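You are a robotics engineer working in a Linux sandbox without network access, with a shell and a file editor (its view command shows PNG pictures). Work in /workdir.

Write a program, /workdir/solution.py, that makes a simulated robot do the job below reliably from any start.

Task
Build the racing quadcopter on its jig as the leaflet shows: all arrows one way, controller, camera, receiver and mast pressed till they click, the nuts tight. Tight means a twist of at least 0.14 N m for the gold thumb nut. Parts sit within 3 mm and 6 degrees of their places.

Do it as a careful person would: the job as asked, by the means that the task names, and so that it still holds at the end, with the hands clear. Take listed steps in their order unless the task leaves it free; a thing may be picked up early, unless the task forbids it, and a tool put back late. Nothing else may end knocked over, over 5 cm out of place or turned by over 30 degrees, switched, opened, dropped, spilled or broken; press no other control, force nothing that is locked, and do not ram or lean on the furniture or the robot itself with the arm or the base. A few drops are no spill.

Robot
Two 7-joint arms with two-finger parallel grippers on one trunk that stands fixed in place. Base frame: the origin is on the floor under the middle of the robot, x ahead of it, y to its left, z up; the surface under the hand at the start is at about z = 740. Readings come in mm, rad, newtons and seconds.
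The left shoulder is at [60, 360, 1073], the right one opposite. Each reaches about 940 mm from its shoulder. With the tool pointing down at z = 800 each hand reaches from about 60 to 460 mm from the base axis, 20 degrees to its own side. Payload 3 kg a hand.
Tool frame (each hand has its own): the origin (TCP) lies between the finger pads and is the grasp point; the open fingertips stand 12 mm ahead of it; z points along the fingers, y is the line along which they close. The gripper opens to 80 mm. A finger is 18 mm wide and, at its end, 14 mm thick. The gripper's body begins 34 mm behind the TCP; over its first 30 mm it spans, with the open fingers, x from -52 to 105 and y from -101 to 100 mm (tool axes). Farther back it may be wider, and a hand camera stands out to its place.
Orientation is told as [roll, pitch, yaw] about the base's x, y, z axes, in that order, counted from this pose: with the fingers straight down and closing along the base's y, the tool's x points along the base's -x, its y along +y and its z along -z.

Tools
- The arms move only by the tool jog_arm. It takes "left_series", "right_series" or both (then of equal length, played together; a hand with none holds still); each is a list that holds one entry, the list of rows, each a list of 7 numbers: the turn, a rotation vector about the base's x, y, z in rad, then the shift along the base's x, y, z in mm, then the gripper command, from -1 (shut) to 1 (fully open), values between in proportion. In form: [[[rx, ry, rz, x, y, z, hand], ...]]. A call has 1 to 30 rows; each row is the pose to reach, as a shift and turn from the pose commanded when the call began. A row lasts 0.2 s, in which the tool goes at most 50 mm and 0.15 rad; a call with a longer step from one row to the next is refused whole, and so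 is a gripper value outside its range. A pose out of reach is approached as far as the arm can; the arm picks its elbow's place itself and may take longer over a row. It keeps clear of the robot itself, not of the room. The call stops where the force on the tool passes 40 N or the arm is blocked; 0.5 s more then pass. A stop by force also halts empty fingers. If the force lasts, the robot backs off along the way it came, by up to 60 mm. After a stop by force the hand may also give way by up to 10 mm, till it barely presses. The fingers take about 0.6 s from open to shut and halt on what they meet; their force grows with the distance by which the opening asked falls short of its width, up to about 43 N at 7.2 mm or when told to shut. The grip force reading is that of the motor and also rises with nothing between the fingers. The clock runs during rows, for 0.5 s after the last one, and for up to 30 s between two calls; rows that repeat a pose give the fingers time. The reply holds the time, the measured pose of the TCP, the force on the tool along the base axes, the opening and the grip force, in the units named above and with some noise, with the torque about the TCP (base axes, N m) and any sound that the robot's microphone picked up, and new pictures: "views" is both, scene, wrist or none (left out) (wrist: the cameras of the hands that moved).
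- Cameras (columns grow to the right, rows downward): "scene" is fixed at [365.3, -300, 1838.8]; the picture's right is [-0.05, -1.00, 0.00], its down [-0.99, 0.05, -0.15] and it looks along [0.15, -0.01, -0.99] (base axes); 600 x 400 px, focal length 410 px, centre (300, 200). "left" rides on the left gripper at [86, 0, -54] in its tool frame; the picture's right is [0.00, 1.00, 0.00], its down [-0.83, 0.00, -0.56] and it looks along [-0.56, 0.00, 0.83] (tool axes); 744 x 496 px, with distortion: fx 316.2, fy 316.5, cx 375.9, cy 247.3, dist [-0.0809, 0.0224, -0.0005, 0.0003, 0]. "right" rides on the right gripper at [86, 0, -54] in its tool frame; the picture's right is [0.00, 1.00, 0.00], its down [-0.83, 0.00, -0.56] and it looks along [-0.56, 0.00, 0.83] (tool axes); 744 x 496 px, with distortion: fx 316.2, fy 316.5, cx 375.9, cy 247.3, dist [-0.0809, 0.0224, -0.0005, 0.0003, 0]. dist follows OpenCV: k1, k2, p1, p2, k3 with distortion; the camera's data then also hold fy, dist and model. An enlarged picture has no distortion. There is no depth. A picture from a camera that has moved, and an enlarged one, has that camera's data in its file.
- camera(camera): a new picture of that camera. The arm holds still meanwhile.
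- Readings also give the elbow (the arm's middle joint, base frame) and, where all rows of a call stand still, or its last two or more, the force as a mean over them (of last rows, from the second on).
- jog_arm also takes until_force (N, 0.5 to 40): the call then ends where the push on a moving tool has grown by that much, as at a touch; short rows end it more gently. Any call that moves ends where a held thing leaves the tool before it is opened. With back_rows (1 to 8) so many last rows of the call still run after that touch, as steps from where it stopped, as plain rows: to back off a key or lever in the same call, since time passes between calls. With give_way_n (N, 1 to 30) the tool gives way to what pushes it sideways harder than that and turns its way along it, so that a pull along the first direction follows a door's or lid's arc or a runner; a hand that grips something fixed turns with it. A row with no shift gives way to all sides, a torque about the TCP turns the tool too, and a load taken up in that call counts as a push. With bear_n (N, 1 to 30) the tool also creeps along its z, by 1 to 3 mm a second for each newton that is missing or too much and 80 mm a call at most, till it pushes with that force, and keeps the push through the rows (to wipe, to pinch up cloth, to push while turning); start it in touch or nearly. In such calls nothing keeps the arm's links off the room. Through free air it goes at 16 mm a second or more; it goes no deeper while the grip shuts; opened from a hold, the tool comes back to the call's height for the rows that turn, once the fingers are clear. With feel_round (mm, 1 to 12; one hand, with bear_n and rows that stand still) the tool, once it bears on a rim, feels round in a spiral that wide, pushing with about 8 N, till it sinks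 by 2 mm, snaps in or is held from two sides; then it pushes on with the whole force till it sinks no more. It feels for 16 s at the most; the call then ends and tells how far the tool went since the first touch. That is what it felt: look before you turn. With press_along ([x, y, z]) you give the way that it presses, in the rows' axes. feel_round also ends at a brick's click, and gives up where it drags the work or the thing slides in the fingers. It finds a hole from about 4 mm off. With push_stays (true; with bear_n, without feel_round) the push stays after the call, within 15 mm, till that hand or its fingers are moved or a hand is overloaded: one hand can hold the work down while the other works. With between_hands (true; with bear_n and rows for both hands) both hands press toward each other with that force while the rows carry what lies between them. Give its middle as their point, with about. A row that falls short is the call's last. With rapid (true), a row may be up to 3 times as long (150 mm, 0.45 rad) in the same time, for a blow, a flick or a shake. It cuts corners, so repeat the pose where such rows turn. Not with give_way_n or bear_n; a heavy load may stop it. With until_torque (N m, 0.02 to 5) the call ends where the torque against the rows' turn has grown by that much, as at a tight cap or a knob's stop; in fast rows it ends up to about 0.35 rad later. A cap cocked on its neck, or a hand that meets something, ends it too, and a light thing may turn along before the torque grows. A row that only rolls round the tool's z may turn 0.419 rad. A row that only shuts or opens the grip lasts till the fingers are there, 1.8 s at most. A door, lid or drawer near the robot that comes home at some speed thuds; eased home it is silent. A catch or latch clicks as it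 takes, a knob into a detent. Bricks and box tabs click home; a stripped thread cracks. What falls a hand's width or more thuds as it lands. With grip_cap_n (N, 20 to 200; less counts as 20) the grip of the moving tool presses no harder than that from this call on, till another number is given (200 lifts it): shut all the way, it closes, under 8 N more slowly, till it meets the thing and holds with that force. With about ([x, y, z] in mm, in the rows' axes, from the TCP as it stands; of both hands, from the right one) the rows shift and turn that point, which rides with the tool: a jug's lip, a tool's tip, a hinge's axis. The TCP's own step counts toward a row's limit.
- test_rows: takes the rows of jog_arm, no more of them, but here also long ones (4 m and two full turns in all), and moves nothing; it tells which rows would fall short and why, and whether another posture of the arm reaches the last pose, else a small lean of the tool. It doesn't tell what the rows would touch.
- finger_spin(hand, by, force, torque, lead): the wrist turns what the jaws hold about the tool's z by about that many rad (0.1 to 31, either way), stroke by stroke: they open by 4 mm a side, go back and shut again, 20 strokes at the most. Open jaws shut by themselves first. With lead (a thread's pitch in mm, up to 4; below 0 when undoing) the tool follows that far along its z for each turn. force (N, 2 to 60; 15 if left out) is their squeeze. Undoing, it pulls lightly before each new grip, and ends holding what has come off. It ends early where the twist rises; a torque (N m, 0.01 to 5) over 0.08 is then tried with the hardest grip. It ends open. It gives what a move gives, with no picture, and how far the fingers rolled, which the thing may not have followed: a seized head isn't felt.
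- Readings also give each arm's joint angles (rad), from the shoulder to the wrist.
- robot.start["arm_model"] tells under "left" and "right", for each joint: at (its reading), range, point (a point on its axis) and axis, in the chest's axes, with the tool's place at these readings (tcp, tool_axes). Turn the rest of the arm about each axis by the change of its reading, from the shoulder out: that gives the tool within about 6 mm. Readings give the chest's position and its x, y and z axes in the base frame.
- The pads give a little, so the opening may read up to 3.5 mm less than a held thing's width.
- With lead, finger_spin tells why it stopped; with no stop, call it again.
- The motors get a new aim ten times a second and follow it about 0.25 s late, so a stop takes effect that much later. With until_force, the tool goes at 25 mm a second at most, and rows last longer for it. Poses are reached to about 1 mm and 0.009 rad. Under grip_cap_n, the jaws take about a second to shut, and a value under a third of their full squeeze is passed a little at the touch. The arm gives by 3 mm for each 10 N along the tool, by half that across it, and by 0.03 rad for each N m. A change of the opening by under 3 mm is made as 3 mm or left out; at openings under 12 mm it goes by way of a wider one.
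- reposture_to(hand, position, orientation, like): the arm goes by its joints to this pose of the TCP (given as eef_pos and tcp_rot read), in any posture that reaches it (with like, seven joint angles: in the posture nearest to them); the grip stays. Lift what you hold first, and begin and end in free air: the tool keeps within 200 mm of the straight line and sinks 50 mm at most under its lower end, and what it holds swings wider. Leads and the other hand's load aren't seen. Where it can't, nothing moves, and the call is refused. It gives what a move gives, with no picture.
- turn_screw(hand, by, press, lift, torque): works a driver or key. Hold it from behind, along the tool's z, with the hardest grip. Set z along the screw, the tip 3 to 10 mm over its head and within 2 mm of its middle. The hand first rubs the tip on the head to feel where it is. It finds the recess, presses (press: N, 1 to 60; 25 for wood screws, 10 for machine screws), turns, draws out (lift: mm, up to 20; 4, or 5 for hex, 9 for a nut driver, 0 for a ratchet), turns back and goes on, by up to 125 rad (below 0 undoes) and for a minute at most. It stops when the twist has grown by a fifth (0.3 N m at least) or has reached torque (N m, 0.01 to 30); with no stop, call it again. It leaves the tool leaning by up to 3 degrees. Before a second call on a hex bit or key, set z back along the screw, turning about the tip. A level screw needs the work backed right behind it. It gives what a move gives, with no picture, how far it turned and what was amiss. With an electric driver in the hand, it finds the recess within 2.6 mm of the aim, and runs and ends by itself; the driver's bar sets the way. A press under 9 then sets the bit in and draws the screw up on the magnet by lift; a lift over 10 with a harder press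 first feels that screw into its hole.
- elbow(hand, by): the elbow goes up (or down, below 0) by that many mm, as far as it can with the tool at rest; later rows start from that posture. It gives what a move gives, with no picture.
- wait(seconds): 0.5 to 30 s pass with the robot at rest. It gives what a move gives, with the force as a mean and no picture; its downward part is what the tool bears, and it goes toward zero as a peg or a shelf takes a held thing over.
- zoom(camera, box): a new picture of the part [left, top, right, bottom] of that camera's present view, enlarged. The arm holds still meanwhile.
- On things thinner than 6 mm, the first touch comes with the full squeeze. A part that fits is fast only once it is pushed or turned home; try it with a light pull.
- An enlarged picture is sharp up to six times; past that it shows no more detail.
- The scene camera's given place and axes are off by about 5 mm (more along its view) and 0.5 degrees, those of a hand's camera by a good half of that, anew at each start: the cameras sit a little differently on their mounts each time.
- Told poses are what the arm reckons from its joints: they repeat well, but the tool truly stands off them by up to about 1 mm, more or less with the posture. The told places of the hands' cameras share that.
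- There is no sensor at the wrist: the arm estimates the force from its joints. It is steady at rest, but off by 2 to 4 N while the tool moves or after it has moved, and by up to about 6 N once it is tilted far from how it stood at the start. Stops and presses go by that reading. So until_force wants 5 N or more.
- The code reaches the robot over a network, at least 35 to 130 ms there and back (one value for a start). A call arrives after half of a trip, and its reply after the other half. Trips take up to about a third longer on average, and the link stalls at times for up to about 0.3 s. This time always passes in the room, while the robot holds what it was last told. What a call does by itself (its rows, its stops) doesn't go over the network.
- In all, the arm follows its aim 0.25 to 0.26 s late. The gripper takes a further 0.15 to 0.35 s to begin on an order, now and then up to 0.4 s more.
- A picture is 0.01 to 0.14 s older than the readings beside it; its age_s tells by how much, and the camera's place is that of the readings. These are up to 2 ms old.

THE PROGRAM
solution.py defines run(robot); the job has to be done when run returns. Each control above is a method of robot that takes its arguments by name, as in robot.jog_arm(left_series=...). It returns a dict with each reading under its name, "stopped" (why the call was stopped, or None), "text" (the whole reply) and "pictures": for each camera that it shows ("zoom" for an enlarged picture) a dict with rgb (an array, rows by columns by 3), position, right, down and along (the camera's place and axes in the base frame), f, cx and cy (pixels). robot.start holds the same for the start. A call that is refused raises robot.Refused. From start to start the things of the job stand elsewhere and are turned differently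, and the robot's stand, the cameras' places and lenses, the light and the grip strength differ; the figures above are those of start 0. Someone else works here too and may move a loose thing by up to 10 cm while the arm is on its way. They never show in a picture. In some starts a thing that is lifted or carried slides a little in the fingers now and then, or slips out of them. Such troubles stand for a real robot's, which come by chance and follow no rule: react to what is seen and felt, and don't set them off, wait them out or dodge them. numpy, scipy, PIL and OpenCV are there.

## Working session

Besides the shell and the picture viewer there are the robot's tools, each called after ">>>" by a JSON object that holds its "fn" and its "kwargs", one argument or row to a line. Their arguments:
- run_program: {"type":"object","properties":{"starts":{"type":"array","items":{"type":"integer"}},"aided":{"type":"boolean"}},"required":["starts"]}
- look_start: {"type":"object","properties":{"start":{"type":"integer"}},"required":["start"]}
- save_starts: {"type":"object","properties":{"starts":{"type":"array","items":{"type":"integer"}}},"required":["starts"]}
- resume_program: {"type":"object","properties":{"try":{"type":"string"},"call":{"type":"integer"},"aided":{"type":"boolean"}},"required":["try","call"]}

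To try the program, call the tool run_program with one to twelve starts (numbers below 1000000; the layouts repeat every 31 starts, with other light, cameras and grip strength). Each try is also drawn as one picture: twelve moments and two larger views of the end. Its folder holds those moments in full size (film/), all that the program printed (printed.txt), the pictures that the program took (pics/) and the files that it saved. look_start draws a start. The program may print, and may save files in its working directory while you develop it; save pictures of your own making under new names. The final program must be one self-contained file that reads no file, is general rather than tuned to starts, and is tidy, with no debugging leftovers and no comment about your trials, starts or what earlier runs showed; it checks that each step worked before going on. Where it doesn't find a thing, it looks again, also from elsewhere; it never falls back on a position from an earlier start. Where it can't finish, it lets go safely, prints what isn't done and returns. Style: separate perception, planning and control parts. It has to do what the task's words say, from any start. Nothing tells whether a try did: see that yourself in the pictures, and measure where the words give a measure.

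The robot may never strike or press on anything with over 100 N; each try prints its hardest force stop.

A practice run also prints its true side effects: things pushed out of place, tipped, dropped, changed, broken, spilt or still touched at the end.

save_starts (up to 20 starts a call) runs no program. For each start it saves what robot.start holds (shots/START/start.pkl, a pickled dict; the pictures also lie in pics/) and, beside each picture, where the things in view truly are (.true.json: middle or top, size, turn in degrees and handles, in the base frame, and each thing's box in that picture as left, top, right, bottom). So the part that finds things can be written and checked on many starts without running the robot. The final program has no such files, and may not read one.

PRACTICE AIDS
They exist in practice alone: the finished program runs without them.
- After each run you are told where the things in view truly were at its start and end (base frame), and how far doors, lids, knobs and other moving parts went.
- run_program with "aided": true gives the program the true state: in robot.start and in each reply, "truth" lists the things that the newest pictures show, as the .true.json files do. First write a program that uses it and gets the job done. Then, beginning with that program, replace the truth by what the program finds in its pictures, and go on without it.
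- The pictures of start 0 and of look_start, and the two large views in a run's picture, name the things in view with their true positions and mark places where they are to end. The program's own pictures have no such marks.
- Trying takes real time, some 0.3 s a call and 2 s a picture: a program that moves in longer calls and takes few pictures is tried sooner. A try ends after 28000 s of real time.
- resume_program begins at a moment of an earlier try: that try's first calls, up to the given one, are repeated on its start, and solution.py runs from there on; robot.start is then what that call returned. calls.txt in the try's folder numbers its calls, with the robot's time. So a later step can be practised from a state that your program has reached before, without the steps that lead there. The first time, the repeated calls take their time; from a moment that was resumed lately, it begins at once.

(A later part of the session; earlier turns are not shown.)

View /workdir/tmp/ends.png

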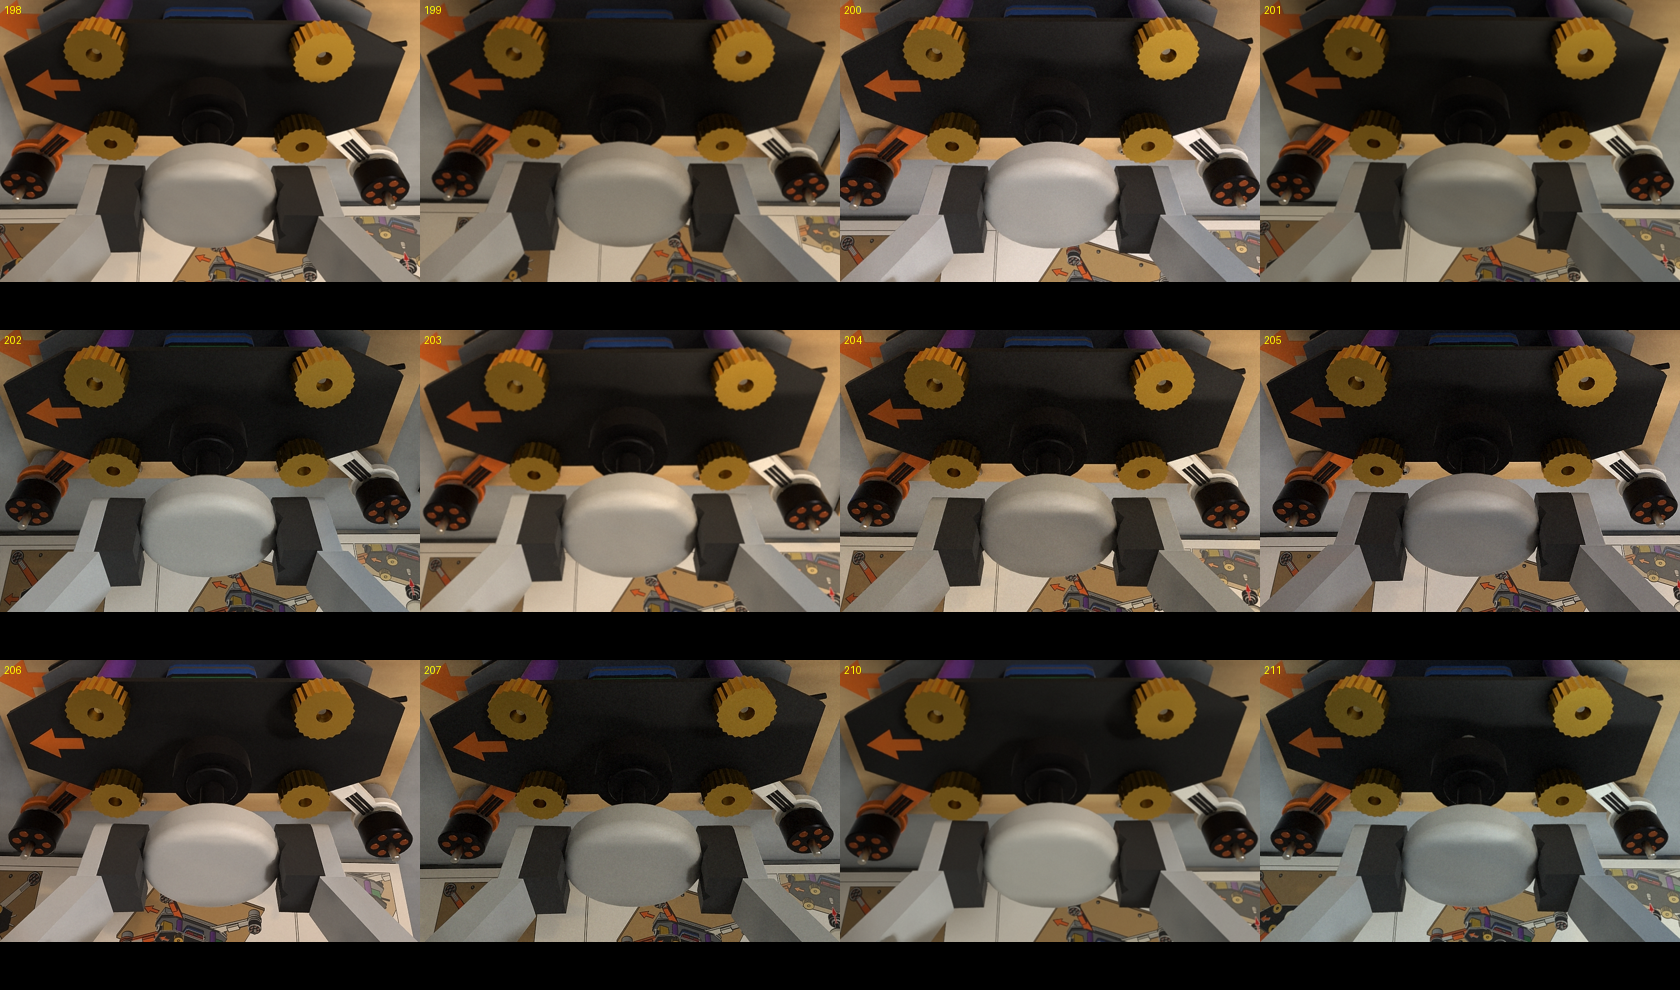

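>>> {"fn": "run_program", "kwargs": {
  "starts": [208,209,212,213,214,215,216,217,218,219,220,221],
  "aided": false
}}

```text
start 208: the program ran to its end; ended at 1657 s after 838 calls; force stops 0; side effects: none; picture: runs/035_start208/film.png
truly, at the start (base frame, mm): bottom plate middle [768.0, -43.0, 781.0], turned -94.0 degrees; orange motor arm middle [691.0, -517.0, 757.0], turned -83.0 degrees; orange motor arm middle [489.0, -187.0, 757.0], turned 59.0 degrees; white motor arm middle [635.0, -500.0, 757.0], turned -90.0 degrees; white motor arm middle [770.0, -501.0, 757.0], turned -103.0 degrees; grey deck plate middle [550.0, -25.0, 762.0], turned 34.0 degrees; blue power board middle [897.0, -565.0, 744.0], turned -120.0 degrees; purple standoff middle [656.0, -337.0, 761.0], turned -50.0 degrees; purple standoff middle [819.0, 63.0, 755.0], turned 5.0 degrees; purple standoff middle [688.0, 117.0, 761.0], turned 129.0 degrees; purple standoff middle [774.0, 71.0, 755.0], turned 52.0 degrees; top plate middle [673.0, -36.0, 761.0], turned -94.0 degrees; red flight controller middle [427.0, -623.0, 745.0], turned 110.0 degrees; yellow nose camera middle [483.0, -418.0, 749.0], turned -87.0 degrees; green tail receiver middle [877.0, -642.0, 748.0], turned -149.0 degrees; white compass mast middle [876.0, -9.0, 762.0], turned 5.0 degrees
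truly, at the end (base frame, mm): bottom plate middle [700.0, -273.0, 784.0], turned -90.0 degrees; orange motor arm middle [755.0, -341.0, 778.0], turned -44.0 degrees; orange motor arm middle [647.0, -342.0, 778.0], turned -135.0 degrees; white motor arm middle [647.0, -197.0, 778.0], turned 134.0 degrees; white motor arm middle [754.0, -198.0, 778.0], turned 45.0 degrees; grey deck plate middle [700.0, -272.0, 777.0], turned -90.0 degrees; blue power board middle [700.0, -266.0, 774.0], turned -90.0 degrees; purple standoff middle [678.0, -230.0, 784.0], turned -87.0 degrees; purple standoff middle [678.0, -310.0, 784.0], turned 158.0 degrees; purple standoff middle [722.0, -230.0, 784.0], turned -6.0 degrees; top plate middle [700.0, -272.0, 805.0], turned -90.0 degrees; red flight controller middle [700.0, -270.0, 784.0], turned -90.0 degrees; yellow nose camera middle [700.0, -335.0, 781.0], turned -90.0 degrees; green tail receiver middle [700.0, -202.0, 777.0], turned -89.0 degrees; white compass mast middle [700.0, -270.0, 824.0], turned -76.0 degrees; gold thumb nut middle [722.0, -230.0, 808.0], turned 82.0 degrees

start 209: the program ran to its end; ended at 1746 s after 951 calls; force stops 0; side effects: none; picture: runs/035_start209/film.png
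truly, at the start (base frame, mm): bottom plate middle [740.0, -10.0, 781.0], turned -101.0 degrees; orange motor arm middle [637.0, -468.0, 757.0], turned -92.0 degrees; orange motor arm middle [472.0, -205.0, 757.0], turned 73.0 degrees; white motor arm middle [576.0, -439.0, 757.0], turned 93.0 degrees; white motor arm middle [747.0, -434.0, 757.0], turned 75.0 degrees; grey deck plate middle [432.0, 7.0, 751.0], turned -2.0 degrees; blue power board middle [713.0, -571.0, 744.0], turned -169.0 degrees; purple standoff middle [472.0, 92.0, 755.0], turned -118.0 degrees; purple standoff middle [888.0, 74.0, 755.0], turned 168.0 degrees; purple standoff middle [760.0, 192.0, 755.0], turned -102.0 degrees; purple standoff middle [750.0, 146.0, 755.0], turned 13.0 degrees; top plate middle [646.0, 7.0, 761.0], turned -101.0 degrees; red flight controller middle [490.0, -325.0, 745.0], turned 128.0 degrees; yellow nose camera middle [918.0, -471.0, 749.0], turned 30.0 degrees; green tail receiver middle [324.0, -475.0, 748.0], turned -96.0 degrees; white compass mast middle [834.0, 156.0, 762.0], turned 98.0 degrees
truly, at the end (base frame, mm): bottom plate middle [650.0, -222.0, 784.0], turned -90.0 degrees; orange motor arm middle [597.0, -293.0, 778.0], turned -134.0 degrees; orange motor arm middle [705.0, -291.0, 778.0], turned -44.0 degrees; white motor arm middle [596.0, -147.0, 778.0], turned 135.0 degrees; white motor arm middle [703.0, -148.0, 778.0], turned 46.0 degrees; grey deck plate middle [650.0, -222.0, 777.0], turned -90.0 degrees; blue power board middle [650.0, -215.0, 774.0], turned -89.0 degrees; purple standoff middle [629.0, -260.0, 784.0], turned -80.0 degrees; purple standoff middle [672.0, -259.0, 784.0], turned 150.0 degrees; purple standoff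 middle [628.0, -180.0, 784.0], turned -155.0 degrees; purple standoff middle [672.0, -179.0, 784.0], turned 66.0 degrees; top plate middle [650.0, -222.0, 805.0], turned -90.0 degrees; red flight controller middle [650.0, -220.0, 784.0], turned -89.0 degrees; yellow nose camera middle [651.0, -285.0, 781.0], turned -90.0 degrees; green tail receiver middle [650.0, -152.0, 777.0], turned -90.0 degrees; white compass mast middle [650.0, -220.0, 824.0], turned 90.0 degrees

start 212: the program ran to its end; ended at 1591 s after 824 calls; force stops 0; side effects: none; picture: runs/035_start212/film.png
truly, at the start (base frame, mm): bottom plate middle [848.0, 252.0, 766.0], turned -98.0 degrees; orange motor arm middle [626.0, -339.0, 757.0], turned -101.0 degrees; orange motor arm middle [404.0, -291.0, 757.0], turned -24.0 degrees; white motor arm middle [450.0, -152.0, 757.0], turned 152.0 degrees; white motor arm middle [783.0, -194.0, 757.0], turned 95.0 degrees; grey deck plate middle [514.0, 16.0, 759.0], turned -139.0 degrees; blue power board middle [823.0, -427.0, 744.0], turned -156.0 degrees; purple standoff middle [375.0, 198.0, 755.0], turned -28.0 degrees; purple standoff middle [759.0, 245.0, 755.0], turned -56.0 degrees; purple standoff middle [518.0, 223.0, 761.0], turned -161.0 degrees; purple standoff middle [764.0, 16.0, 755.0], turned -119.0 degrees; top plate middle [659.0, 113.0, 761.0], turned -92.0 degrees; red flight controller middle [476.0, -401.0, 745.0], turned 123.0 degrees; yellow nose camera middle [671.0, -501.0, 749.0], turned 46.0 degrees; green tail receiver middle [723.0, -303.0, 748.0], turned 29.0 degrees; white compass mast middle [685.0, 281.0, 762.0], turned 34.0 degrees
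truly, at the end (base frame, mm): bottom plate middle [650.0, -122.0, 784.0], turned -90.0 degrees; orange motor arm middle [705.0, -191.0, 778.0], turned -44.0 degrees; orange motor arm middle [597.0, -192.0, 778.0], turned -134.0 degrees; white motor arm middle [704.0, -47.0, 778.0], turned 45.0 degrees; white motor arm middle [596.0, -48.0, 778.0], turned 135.0 degrees; grey deck plate middle [650.0, -122.0, 777.0], turned -89.0 degrees; blue power board middle [651.0, -115.0, 774.0], turned -89.0 degrees; purple standoff middle [628.0, -80.0, 784.0], turned 6.0 degrees; purple standoff middle [672.0, -79.0, 784.0], turned -31.0 degrees; purple standoff middle [629.0, -159.0, 784.0], turned -166.0 degrees; purple standoff middle [673.0, -160.0, 784.0], turned -85.0 degrees; top plate middle [650.0, -122.0, 805.0], turned -89.0 degrees; red flight controller middle [651.0, -120.0, 784.0], turned -89.0 degrees; green tail receiver middle [650.0, -52.0, 777.0], turned -90.0 degrees; white compass mast middle [650.0, -120.0, 824.0], turned 27.0 degrees; gold thumb nut middle [672.0, -160.0, 808.0], turned 160.0 degrees

start 213: the program ran to its end; ended at 1648 s after 892 calls; force stops 1, the hardest at 40 N; side effects: none; picture: runs/035_start213/film.png
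truly, at the start (base frame, mm): bottom plate middle [624.0, 41.0, 779.0], turned -171.0 degrees; orange motor arm middle [426.0, -328.0, 757.0], turned -41.0 degrees; orange motor arm middle [449.0, -440.0, 757.0], turned 13.0 degrees; white motor arm middle [604.0, -442.0, 757.0], turned -174.0 degrees; white motor arm middle [737.0, -432.0, 757.0], turned -110.0 degrees; grey deck plate middle [488.0, -147.0, 755.0], turned 26.0 degrees; blue power board middle [868.0, -535.0, 744.0], turned 33.0 degrees; purple standoff middle [788.0, 202.0, 755.0], turned 3.0 degrees; purple standoff middle [499.0, -43.0, 755.0], turned 145.0 degrees; purple standoff middle [642.0, 234.0, 755.0], turned -163.0 degrees; purple standoff middle [839.0, 193.0, 755.0], turned 112.0 degrees; top plate middle [471.0, 80.0, 746.0], turned 93.0 degrees; red flight controller middle [579.0, -346.0, 745.0], turned 169.0 degrees; yellow nose camera middle [466.0, -543.0, 749.0], turned -122.0 degrees; green tail receiver middle [587.0, -502.0, 748.0], turned 123.0 degrees; white compass mast middle [856.0, 81.0, 762.0], turned -79.0 degrees
truly, at the end (base frame, mm): bottom plate middle [650.0, -172.0, 784.0], turned -90.0 degrees; orange motor arm middle [704.0, -241.0, 778.0], turned -45.0 degrees; orange motor arm middle [597.0, -242.0, 778.0], turned -134.0 degrees; white motor arm middle [596.0, -98.0, 778.0], turned 135.0 degrees; white motor arm middle [704.0, -98.0, 778.0], turned 45.0 degrees; grey deck plate middle [651.0, -172.0, 777.0], turned -90.0 degrees; blue power board middle [650.0, -165.0, 774.0], turned -90.0 degrees; purple standoff middle [629.0, -209.0, 784.0], turned -73.0 degrees; purple standoff middle [628.0, -130.0, 784.0], turned -131.0 degrees; purple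 standoff middle [672.0, -129.0, 784.0], turned 158.0 degrees; top plate middle [650.0, -172.0, 805.0], turned -90.0 degrees; red flight controller middle [650.0, -170.0, 784.0], turned -90.0 degrees; yellow nose camera middle [651.0, -235.0, 781.0], turned -90.0 degrees; green tail receiver middle [650.0, -102.0, 777.0], turned -90.0 degrees; white compass mast middle [650.0, -170.0, 824.0], turned -76.0 degrees; gold thumb nut middle [672.0, -210.0, 808.0], turned -127.0 degrees

start 214: the program ran to its end; ended at 1566 s after 817 calls; force stops 0; side effects: none; picture: runs/035_start214/film.png
truly, at the start (base frame, mm): bottom plate middle [745.0, 118.0, 781.0], turned -90.0 degrees; orange motor arm middle [645.0, -350.0, 757.0], turned -90.0 degrees; orange motor arm middle [474.0, -167.0, 757.0], turned -32.0 degrees; white motor arm middle [589.0, -374.0, 757.0], turned -94.0 degrees; white motor arm middle [733.0, -345.0, 757.0], turned -90.0 degrees; grey deck plate middle [504.0, 239.0, 761.0], turned -144.0 degrees; blue power board middle [845.0, -473.0, 744.0], turned 167.0 degrees; purple standoff middle [469.0, -97.0, 755.0], turned 5.0 degrees; purple standoff middle [404.0, 57.0, 755.0], turned -35.0 degrees; purple standoff middle [716.0, -103.0, 761.0], turned -101.0 degrees; purple standoff middle [778.0, -82.0, 755.0], turned -100.0 degrees; top plate middle [650.0, 118.0, 761.0], turned -90.0 degrees; red flight controller middle [396.0, -275.0, 745.0], turned -24.0 degrees; yellow nose camera middle [392.0, -476.0, 749.0], turned -161.0 degrees; green tail receiver middle [486.0, -398.0, 748.0], turned -145.0 degrees; white compass mast middle [847.0, 221.0, 762.0], turned -177.0 degrees
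truly, at the end (base frame, mm): bottom plate middle [650.0, -123.0, 784.0], turned -90.0 degrees; orange motor arm middle [704.0, -191.0, 778.0], turned -45.0 degrees; orange motor arm middle [597.0, -193.0, 778.0], turned -134.0 degrees; white motor arm middle [596.0, -48.0, 778.0], turned 135.0 degrees; white motor arm middle [705.0, -49.0, 778.0], turned 44.0 degrees; grey deck plate middle [650.0, -122.0, 777.0], turned -90.0 degrees; blue power board middle [650.0, -115.0, 774.0], turned -90.0 degrees; purple standoff middle [628.0, -160.0, 784.0], turned 32.0 degrees; purple standoff middle [628.0, -80.0, 784.0], turned 5.0 degrees; purple standoff middle [672.0, -80.0, 784.0], turned -134.0 degrees; purple standoff middle [672.0, -159.0, 784.0], turned -27.0 degrees; top plate middle [650.0, -122.0, 805.0], turned -90.0 degrees; red flight controller middle [650.0, -120.0, 784.0], turned -90.0 degrees; green tail receiver middle [650.0, -52.0, 777.0], turned -89.0 degrees; white compass mast middle [650.0, -120.0, 824.0], turned -179.0 degrees; gold thumb nut middle [672.0, -160.0, 808.0], turned 140.0 degrees

start 215: the program ran to its end; ended at 1638 s after 825 calls; force stops 0; side effects: none; picture: runs/035_start215/film.png
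truly, at the start (base frame, mm): bottom plate middle [688.0, 160.0, 776.0], turned 164.0 degrees; orange motor arm middle [429.0, -143.0, 757.0], turned 17.0 degrees; orange motor arm middle [405.0, -241.0, 757.0], turned 24.0 degrees; white motor arm middle [630.0, -386.0, 757.0], turned -91.0 degrees; white motor arm middle [750.0, -340.0, 757.0], turned -91.0 degrees; grey deck plate middle [462.0, 29.0, 751.0], turned -57.0 degrees; blue power board middle [713.0, -475.0, 744.0], turned -16.0 degrees; purple standoff middle [888.0, 138.0, 755.0], turned 174.0 degrees; purple standoff middle [462.0, -82.0, 755.0], turned -58.0 degrees; purple standoff middle [847.0, 133.0, 755.0], turned -29.0 degrees; purple standoff middle [690.0, -88.0, 761.0], turned -144.0 degrees; top plate middle [343.0, 239.0, 749.0], turned 5.0 degrees; red flight controller middle [504.0, -339.0, 745.0], turned 146.0 degrees; yellow nose camera middle [543.0, -276.0, 749.0], turned 26.0 degrees; green tail receiver middle [649.0, -281.0, 748.0], turned -144.0 degrees; white compass mast middle [692.0, 242.0, 762.0], turned -104.0 degrees
truly, at the end (base frame, mm): bottom plate middle [650.0, -122.0, 784.0], turned -90.0 degrees; orange motor arm middle [597.0, -192.0, 778.0], turned -134.0 degrees; orange motor arm middle [704.0, -192.0, 778.0], turned -45.0 degrees; white motor arm middle [595.0, -48.0, 778.0], turned 136.0 degrees; white motor arm middle [704.0, -48.0, 778.0], turned 45.0 degrees; grey deck plate middle [650.0, -122.0, 777.0], turned -90.0 degrees; blue power board middle [650.0, -115.0, 774.0], turned -90.0 degrees; purple standoff middle [628.0, -80.0, 784.0], turned -176.0 degrees; purple standoff middle [672.0, -80.0, 784.0], turned 36.0 degrees; purple standoff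 middle [628.0, -160.0, 784.0], turned -113.0 degrees; top plate middle [650.0, -122.0, 805.0], turned -90.0 degrees; red flight controller middle [650.0, -120.0, 784.0], turned -90.0 degrees; green tail receiver middle [650.0, -52.0, 777.0], turned -90.0 degrees; white compass mast middle [650.0, -120.0, 824.0], turned -111.0 degrees; gold thumb nut middle [672.0, -160.0, 808.0], turned -154.0 degrees; gold thumb nut middle [628.0, -160.0, 808.0], turned 139.0 degrees

start 216: the program ran to its end; ended at 1671 s after 865 calls; force stops 0; side effects: none; picture: runs/035_start216/film.png
truly, at the start (base frame, mm): bottom plate middle [671.0, 251.0, 775.0], turned -1.0 degrees; orange motor arm middle [652.0, -341.0, 757.0], turned -86.0 degrees; orange motor arm middle [445.0, -275.0, 757.0], turned 95.0 degrees; white motor arm middle [544.0, -322.0, 757.0], turned -65.0 degrees; white motor arm middle [722.0, -330.0, 757.0], turned -85.0 degrees; grey deck plate middle [452.0, -80.0, 751.0], turned 127.0 degrees; blue power board middle [655.0, -460.0, 744.0], turned 20.0 degrees; purple standoff middle [822.0, 154.0, 755.0], turned 109.0 degrees; purple standoff middle [908.0, 145.0, 755.0], turned -2.0 degrees; purple standoff middle [596.0, -24.0, 761.0], turned 144.0 degrees; purple standoff middle [459.0, 37.0, 755.0], turned -176.0 degrees; top plate middle [614.0, 112.0, 758.0], turned -172.0 degrees; red flight controller middle [556.0, -440.0, 745.0], turned 64.0 degrees; yellow nose camera middle [366.0, -354.0, 749.0], turned 48.0 degrees; green tail receiver middle [449.0, -469.0, 748.0], turned -28.0 degrees; white compass mast middle [798.0, 210.0, 762.0], turned 63.0 degrees
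truly, at the end (base frame, mm): bottom plate middle [650.0, -122.0, 784.0], turned -90.0 degrees; orange motor arm middle [705.0, -191.0, 778.0], turned -45.0 degrees; orange motor arm middle [598.0, -193.0, 778.0], turned -133.0 degrees; white motor arm middle [596.0, -48.0, 778.0], turned 135.0 degrees; white motor arm middle [704.0, -48.0, 778.0], turned 45.0 degrees; grey deck plate middle [651.0, -123.0, 777.0], turned -90.0 degrees; blue power board middle [651.0, -116.0, 774.0], turned -89.0 degrees; purple standoff middle [672.0, -80.0, 784.0], turned 161.0 degrees; purple standoff middle [629.0, -160.0, 784.0], turned 40.0 degrees; purple standoff middle [629.0, -80.0, 784.0], turned 52.0 degrees; top plate middle [651.0, -123.0, 805.0], turned -90.0 degrees; red flight controller middle [651.0, -120.0, 784.0], turned -90.0 degrees; green tail receiver middle [650.0, -53.0, 777.0], turned -90.0 degrees; white compass mast middle [651.0, -120.0, 824.0], turned 64.0 degrees; gold thumb nut middle [628.0, -80.0, 808.0], turned -117.0 degrees; gold thumb nut middle [628.0, -160.0, 808.0], turned -3.0 degrees

start 217: the program ran to its end; ended at 1516 s after 757 calls; force stops 0; side effects: none; picture: runs/035_start217/film.png
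truly, at the start (base frame, mm): bottom plate middle [865.0, 10.0, 773.0], turned 122.0 degrees; orange motor arm middle [596.0, -559.0, 757.0], turned -65.0 degrees; orange motor arm middle [382.0, -407.0, 757.0], turned -124.0 degrees; white motor arm middle [409.0, -530.0, 757.0], turned -24.0 degrees; white motor arm middle [699.0, -591.0, 757.0], turned -85.0 degrees; grey deck plate middle [447.0, -219.0, 751.0], turned -172.0 degrees; blue power board middle [828.0, -591.0, 744.0], turned 133.0 degrees; purple standoff middle [801.0, -192.0, 755.0], turned -158.0 degrees; purple standoff middle [438.0, -151.0, 755.0], turned -21.0 degrees; purple standoff middle [390.0, 27.0, 755.0], turned 102.0 degrees; purple standoff middle [500.0, 17.0, 755.0], turned 179.0 degrees; top plate middle [466.0, -50.0, 755.0], turned 0.0 degrees; red flight controller middle [480.0, -612.0, 745.0], turned -83.0 degrees; yellow nose camera middle [644.0, -673.0, 749.0], turned 120.0 degrees; green tail receiver middle [514.0, -682.0, 748.0], turned 31.0 degrees; white compass mast middle [706.0, 87.0, 762.0], turned 77.0 degrees
truly, at the end (base frame, mm): bottom plate middle [650.0, -323.0, 784.0], turned -90.0 degrees; orange motor arm middle [704.0, -392.0, 778.0], turned -45.0 degrees; orange motor arm middle [597.0, -392.0, 778.0], turned -134.0 degrees; white motor arm middle [596.0, -248.0, 778.0], turned 135.0 degrees; white motor arm middle [704.0, -248.0, 778.0], turned 45.0 degrees; grey deck plate middle [650.0, -322.0, 777.0], turned -90.0 degrees; blue power board middle [650.0, -315.0, 774.0], turned -89.0 degrees; purple standoff middle [673.0, -360.0, 784.0], turned -98.0 degrees; purple standoff middle [628.0, -360.0, 784.0], turned 3.0 degrees; purple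 standoff middle [628.0, -280.0, 784.0], turned 23.0 degrees; top plate middle [650.0, -322.0, 805.0], turned -90.0 degrees; red flight controller middle [650.0, -319.0, 784.0], turned -90.0 degrees; yellow nose camera middle [650.0, -385.0, 781.0], turned -90.0 degrees; green tail receiver middle [650.0, -252.0, 777.0], turned -90.0 degrees; white compass mast middle [650.0, -320.0, 824.0], turned -31.0 degrees; gold thumb nut middle [672.0, -360.0, 808.0], turned 63.0 degrees

start 218: the program ran to its end; ended at 1652 s after 898 calls; force stops 0; side effects: none; picture: runs/035_start218/film.png
truly, at the start (base frame, mm): bottom plate middle [825.0, 179.0, 770.0], turned 144.0 degrees; orange motor arm middle [359.0, -214.0, 757.0], turned -55.0 degrees; orange motor arm middle [464.0, -323.0, 757.0], turned -80.0 degrees; white motor arm middle [561.0, -378.0, 757.0], turned -90.0 degrees; white motor arm middle [661.0, -405.0, 757.0], turned 32.0 degrees; grey deck plate middle [578.0, -121.0, 757.0], turned 81.0 degrees; blue power board middle [401.0, -439.0, 744.0], turned -81.0 degrees; purple standoff middle [664.0, -33.0, 761.0], turned -117.0 degrees; purple standoff middle [599.0, 277.0, 755.0], turned -172.0 degrees; purple standoff middle [466.0, -28.0, 755.0], turned -2.0 degrees; purple standoff middle [773.0, 25.0, 755.0], turned 172.0 degrees; top plate middle [435.0, 260.0, 746.0], turned 129.0 degrees; red flight controller middle [796.0, -397.0, 745.0], turned -171.0 degrees; yellow nose camera middle [652.0, -489.0, 749.0], turned -28.0 degrees; green tail receiver middle [761.0, -289.0, 748.0], turned 29.0 degrees; white compass mast middle [703.0, 280.0, 762.0], turned 96.0 degrees
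truly, at the end (base frame, mm): bottom plate middle [650.0, -122.0, 784.0], turned -90.0 degrees; orange motor arm middle [597.0, -192.0, 778.0], turned -134.0 degrees; orange motor arm middle [704.0, -192.0, 778.0], turned -45.0 degrees; white motor arm middle [705.0, -49.0, 778.0], turned 44.0 degrees; white motor arm middle [596.0, -47.0, 778.0], turned 134.0 degrees; grey deck plate middle [650.0, -123.0, 777.0], turned -90.0 degrees; blue power board middle [650.0, -116.0, 774.0], turned -90.0 degrees; purple standoff middle [629.0, -80.0, 784.0], turned -149.0 degrees; purple standoff middle [628.0, -160.0, 784.0], turned -132.0 degrees; top plate middle [650.0, -122.0, 805.0], turned -90.0 degrees; red flight controller middle [650.0, -120.0, 784.0], turned -90.0 degrees; green tail receiver middle [650.0, -53.0, 777.0], turned -90.0 degrees; white compass mast middle [650.0, -120.0, 824.0], turned 95.0 degrees; gold thumb nut middle [672.0, -160.0, 808.0], turned 98.0 degrees; gold thumb nut middle [628.0, -80.0, 808.0], turned 29.0 degrees; gold thumb nut middle [628.0, -160.0, 808.0], turned 170.0 degrees

start 219: the program ran to its end; ended at 1664 s after 850 calls; force stops 0; side effects: none; picture: runs/035_start219/film.png
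truly, at the start (base frame, mm): bottom plate middle [745.0, 18.0, 781.0], turned -90.0 degrees; orange motor arm middle [426.0, -169.0, 757.0], turned -72.0 degrees; orange motor arm middle [496.0, -457.0, 757.0], turned 94.0 degrees; white motor arm middle [555.0, -448.0, 757.0], turned -91.0 degrees; white motor arm middle [745.0, -483.0, 757.0], turned -87.0 degrees; grey deck plate middle [516.0, 82.0, 759.0], turned -180.0 degrees; blue power board middle [916.0, -490.0, 744.0], turned -67.0 degrees; purple standoff middle [747.0, 143.0, 755.0], turned 77.0 degrees; purple standoff middle [351.0, -177.0, 755.0], turned 100.0 degrees; purple standoff middle [489.0, -33.0, 755.0], turned -43.0 degrees; purple standoff middle [676.0, -82.0, 755.0], turned 86.0 degrees; top plate middle [650.0, 18.0, 761.0], turned -90.0 degrees; red flight controller middle [637.0, -459.0, 745.0], turned 106.0 degrees; yellow nose camera middle [673.0, -564.0, 749.0], turned 10.0 degrees; green tail receiver middle [351.0, -344.0, 748.0], turned 111.0 degrees; white compass mast middle [848.0, 129.0, 762.0], turned -22.0 degrees
truly, at the end (base frame, mm): bottom plate middle [650.0, -223.0, 784.0], turned -90.0 degrees; orange motor arm middle [705.0, -291.0, 778.0], turned -44.0 degrees; orange motor arm middle [597.0, -293.0, 778.0], turned -134.0 degrees; white motor arm middle [704.0, -148.0, 778.0], turned 45.0 degrees; white motor arm middle [596.0, -148.0, 778.0], turned 135.0 degrees; grey deck plate middle [650.0, -222.0, 777.0], turned -90.0 degrees; blue power board middle [650.0, -215.0, 774.0], turned -90.0 degrees; purple standoff middle [628.0, -180.0, 784.0], turned 42.0 degrees; purple standoff middle [629.0, -260.0, 784.0], turned 8.0 degrees; purple standoff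 middle [673.0, -260.0, 784.0], turned -101.0 degrees; top plate middle [650.0, -222.0, 805.0], turned -90.0 degrees; red flight controller middle [650.0, -220.0, 784.0], turned -90.0 degrees; yellow nose camera middle [651.0, -285.0, 781.0], turned -90.0 degrees; green tail receiver middle [650.0, -152.0, 777.0], turned -89.0 degrees; white compass mast middle [650.0, -220.0, 824.0], turned -14.0 degrees; gold thumb nut middle [628.0, -260.0, 808.0], turned -86.0 degrees

start 220: the program ran to its end; ended at 1610 s after 868 calls; force stops 0; side effects: none; picture: runs/035_start220/film.png
truly, at the start (base frame, mm): bottom plate middle [740.0, 97.0, 781.0], turned -99.0 degrees; orange motor arm middle [719.0, -382.0, 757.0], turned 82.0 degrees; orange motor arm middle [594.0, -390.0, 757.0], turned -66.0 degrees; white motor arm middle [726.0, -267.0, 757.0], turned -173.0 degrees; white motor arm middle [430.0, -363.0, 757.0], turned 49.0 degrees; grey deck plate middle [430.0, 96.0, 751.0], turned 107.0 degrees; blue power board middle [461.0, -477.0, 744.0], turned 71.0 degrees; purple standoff middle [505.0, -41.0, 755.0], turned -50.0 degrees; purple standoff middle [842.0, 271.0, 755.0], turned -135.0 degrees; purple standoff middle [713.0, -167.0, 761.0], turned 45.0 degrees; purple standoff middle [430.0, 287.0, 755.0], turned -129.0 degrees; top plate middle [466.0, -153.0, 749.0], turned -172.0 degrees; red flight controller middle [822.0, -391.0, 745.0], turned 92.0 degrees; yellow nose camera middle [415.0, -244.0, 749.0], turned -47.0 degrees; green tail receiver middle [717.0, -483.0, 748.0], turned 168.0 degrees; white compass mast middle [784.0, 241.0, 762.0], turned -154.0 degrees
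truly, at the end (base frame, mm): bottom plate middle [650.0, -122.0, 784.0], turned -90.0 degrees; orange motor arm middle [598.0, -193.0, 778.0], turned -133.0 degrees; orange motor arm middle [704.0, -192.0, 778.0], turned -45.0 degrees; white motor arm middle [596.0, -48.0, 778.0], turned 135.0 degrees; white motor arm middle [704.0, -48.0, 778.0], turned 45.0 degrees; grey deck plate middle [650.0, -123.0, 777.0], turned -90.0 degrees; blue power board middle [650.0, -116.0, 774.0], turned -90.0 degrees; purple standoff middle [628.0, -160.0, 784.0], turned -8.0 degrees; purple standoff middle [672.0, -80.0, 784.0], turned -98.0 degrees; purple standoff middle [629.0, -80.0, 784.0], turned 162.0 degrees; top plate middle [650.0, -122.0, 805.0], turned -90.0 degrees; red flight controller middle [650.0, -120.0, 784.0], turned -89.0 degrees; green tail receiver middle [650.0, -53.0, 777.0], turned -90.0 degrees; white compass mast middle [650.0, -120.0, 824.0], turned -145.0 degrees; gold thumb nut middle [628.0, -160.0, 808.0], turned 124.0 degrees; gold thumb nut middle [628.0, -80.0, 808.0], turned -107.0 degrees

start 221: the program ran to its end; ended at 1682 s after 1229 calls; force stops 0; side effects: none; picture: runs/035_start221/film.png
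truly, at the start (base frame, mm): bottom plate middle [478.0, -3.0, 766.0], turned -88.0 degrees; orange motor arm middle [651.0, -376.0, 757.0], turned -89.0 degrees; orange motor arm middle [360.0, -248.0, 757.0], turned -45.0 degrees; white motor arm middle [838.0, -435.0, 757.0], turned -87.0 degrees; white motor arm middle [742.0, -364.0, 757.0], turned -60.0 degrees; grey deck plate middle [515.0, 198.0, 761.0], turned -166.0 degrees; blue power board middle [370.0, -402.0, 744.0], turned -13.0 degrees; purple standoff middle [673.0, 287.0, 755.0], turned -105.0 degrees; purple standoff middle [832.0, 198.0, 755.0], turned 99.0 degrees; purple standoff middle [781.0, 207.0, 755.0], turned 43.0 degrees; purple standoff middle [616.0, -141.0, 761.0], turned -114.0 degrees; top plate middle [669.0, 60.0, 760.0], turned 83.0 degrees; red flight controller middle [588.0, -332.0, 745.0], turned -179.0 degrees; yellow nose camera middle [435.0, -503.0, 749.0], turned 149.0 degrees; green tail receiver middle [483.0, -438.0, 748.0], turned -106.0 degrees; white compass mast middle [738.0, 268.0, 762.0], turned -112.0 degrees
truly, at the end (base frame, mm): bottom plate middle [650.0, -123.0, 784.0], turned -90.0 degrees; orange motor arm middle [645.0, -200.0, 755.0], turned -109.0 degrees; orange motor arm middle [390.0, -55.0, 757.0], turned -106.0 degrees; white motor arm middle [838.0, -435.0, 757.0], turned -87.0 degrees; white motor arm middle [742.0, -364.0, 757.0], turned -60.0 degrees; grey deck plate middle [515.0, 198.0, 761.0], turned -166.0 degrees; blue power board middle [370.0, -402.0, 744.0], turned -13.0 degrees; purple standoff middle [673.0, 287.0, 755.0], turned -105.0 degrees; purple standoff middle [832.0, 198.0, 755.0], turned 99.0 degrees;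 purple standoff middle [781.0, 207.0, 755.0], turned 43.0 degrees; purple standoff middle [480.0, -275.0, 755.0], turned -116.0 degrees; red flight controller middle [588.0, -332.0, 745.0], turned -179.0 degrees; yellow nose camera middle [435.0, -503.0, 749.0], turned 149.0 degrees; green tail receiver middle [483.0, -438.0, 748.0], turned -106.0 degrees; white compass mast middle [738.0, 268.0, 762.0], turned -112.0 degrees; gold thumb nut middle [460.0, -124.0, 746.0], turned 150.0 degrees
Stopped: the orange arm does not go onto its place. Not fitted: orange arm, orange arm, white arm, white arm, deck plate, power board, controller, receiver, camera, standoff, standoff, standoff, standoff, top plate, nut, nut, nut, nut, mast.
```

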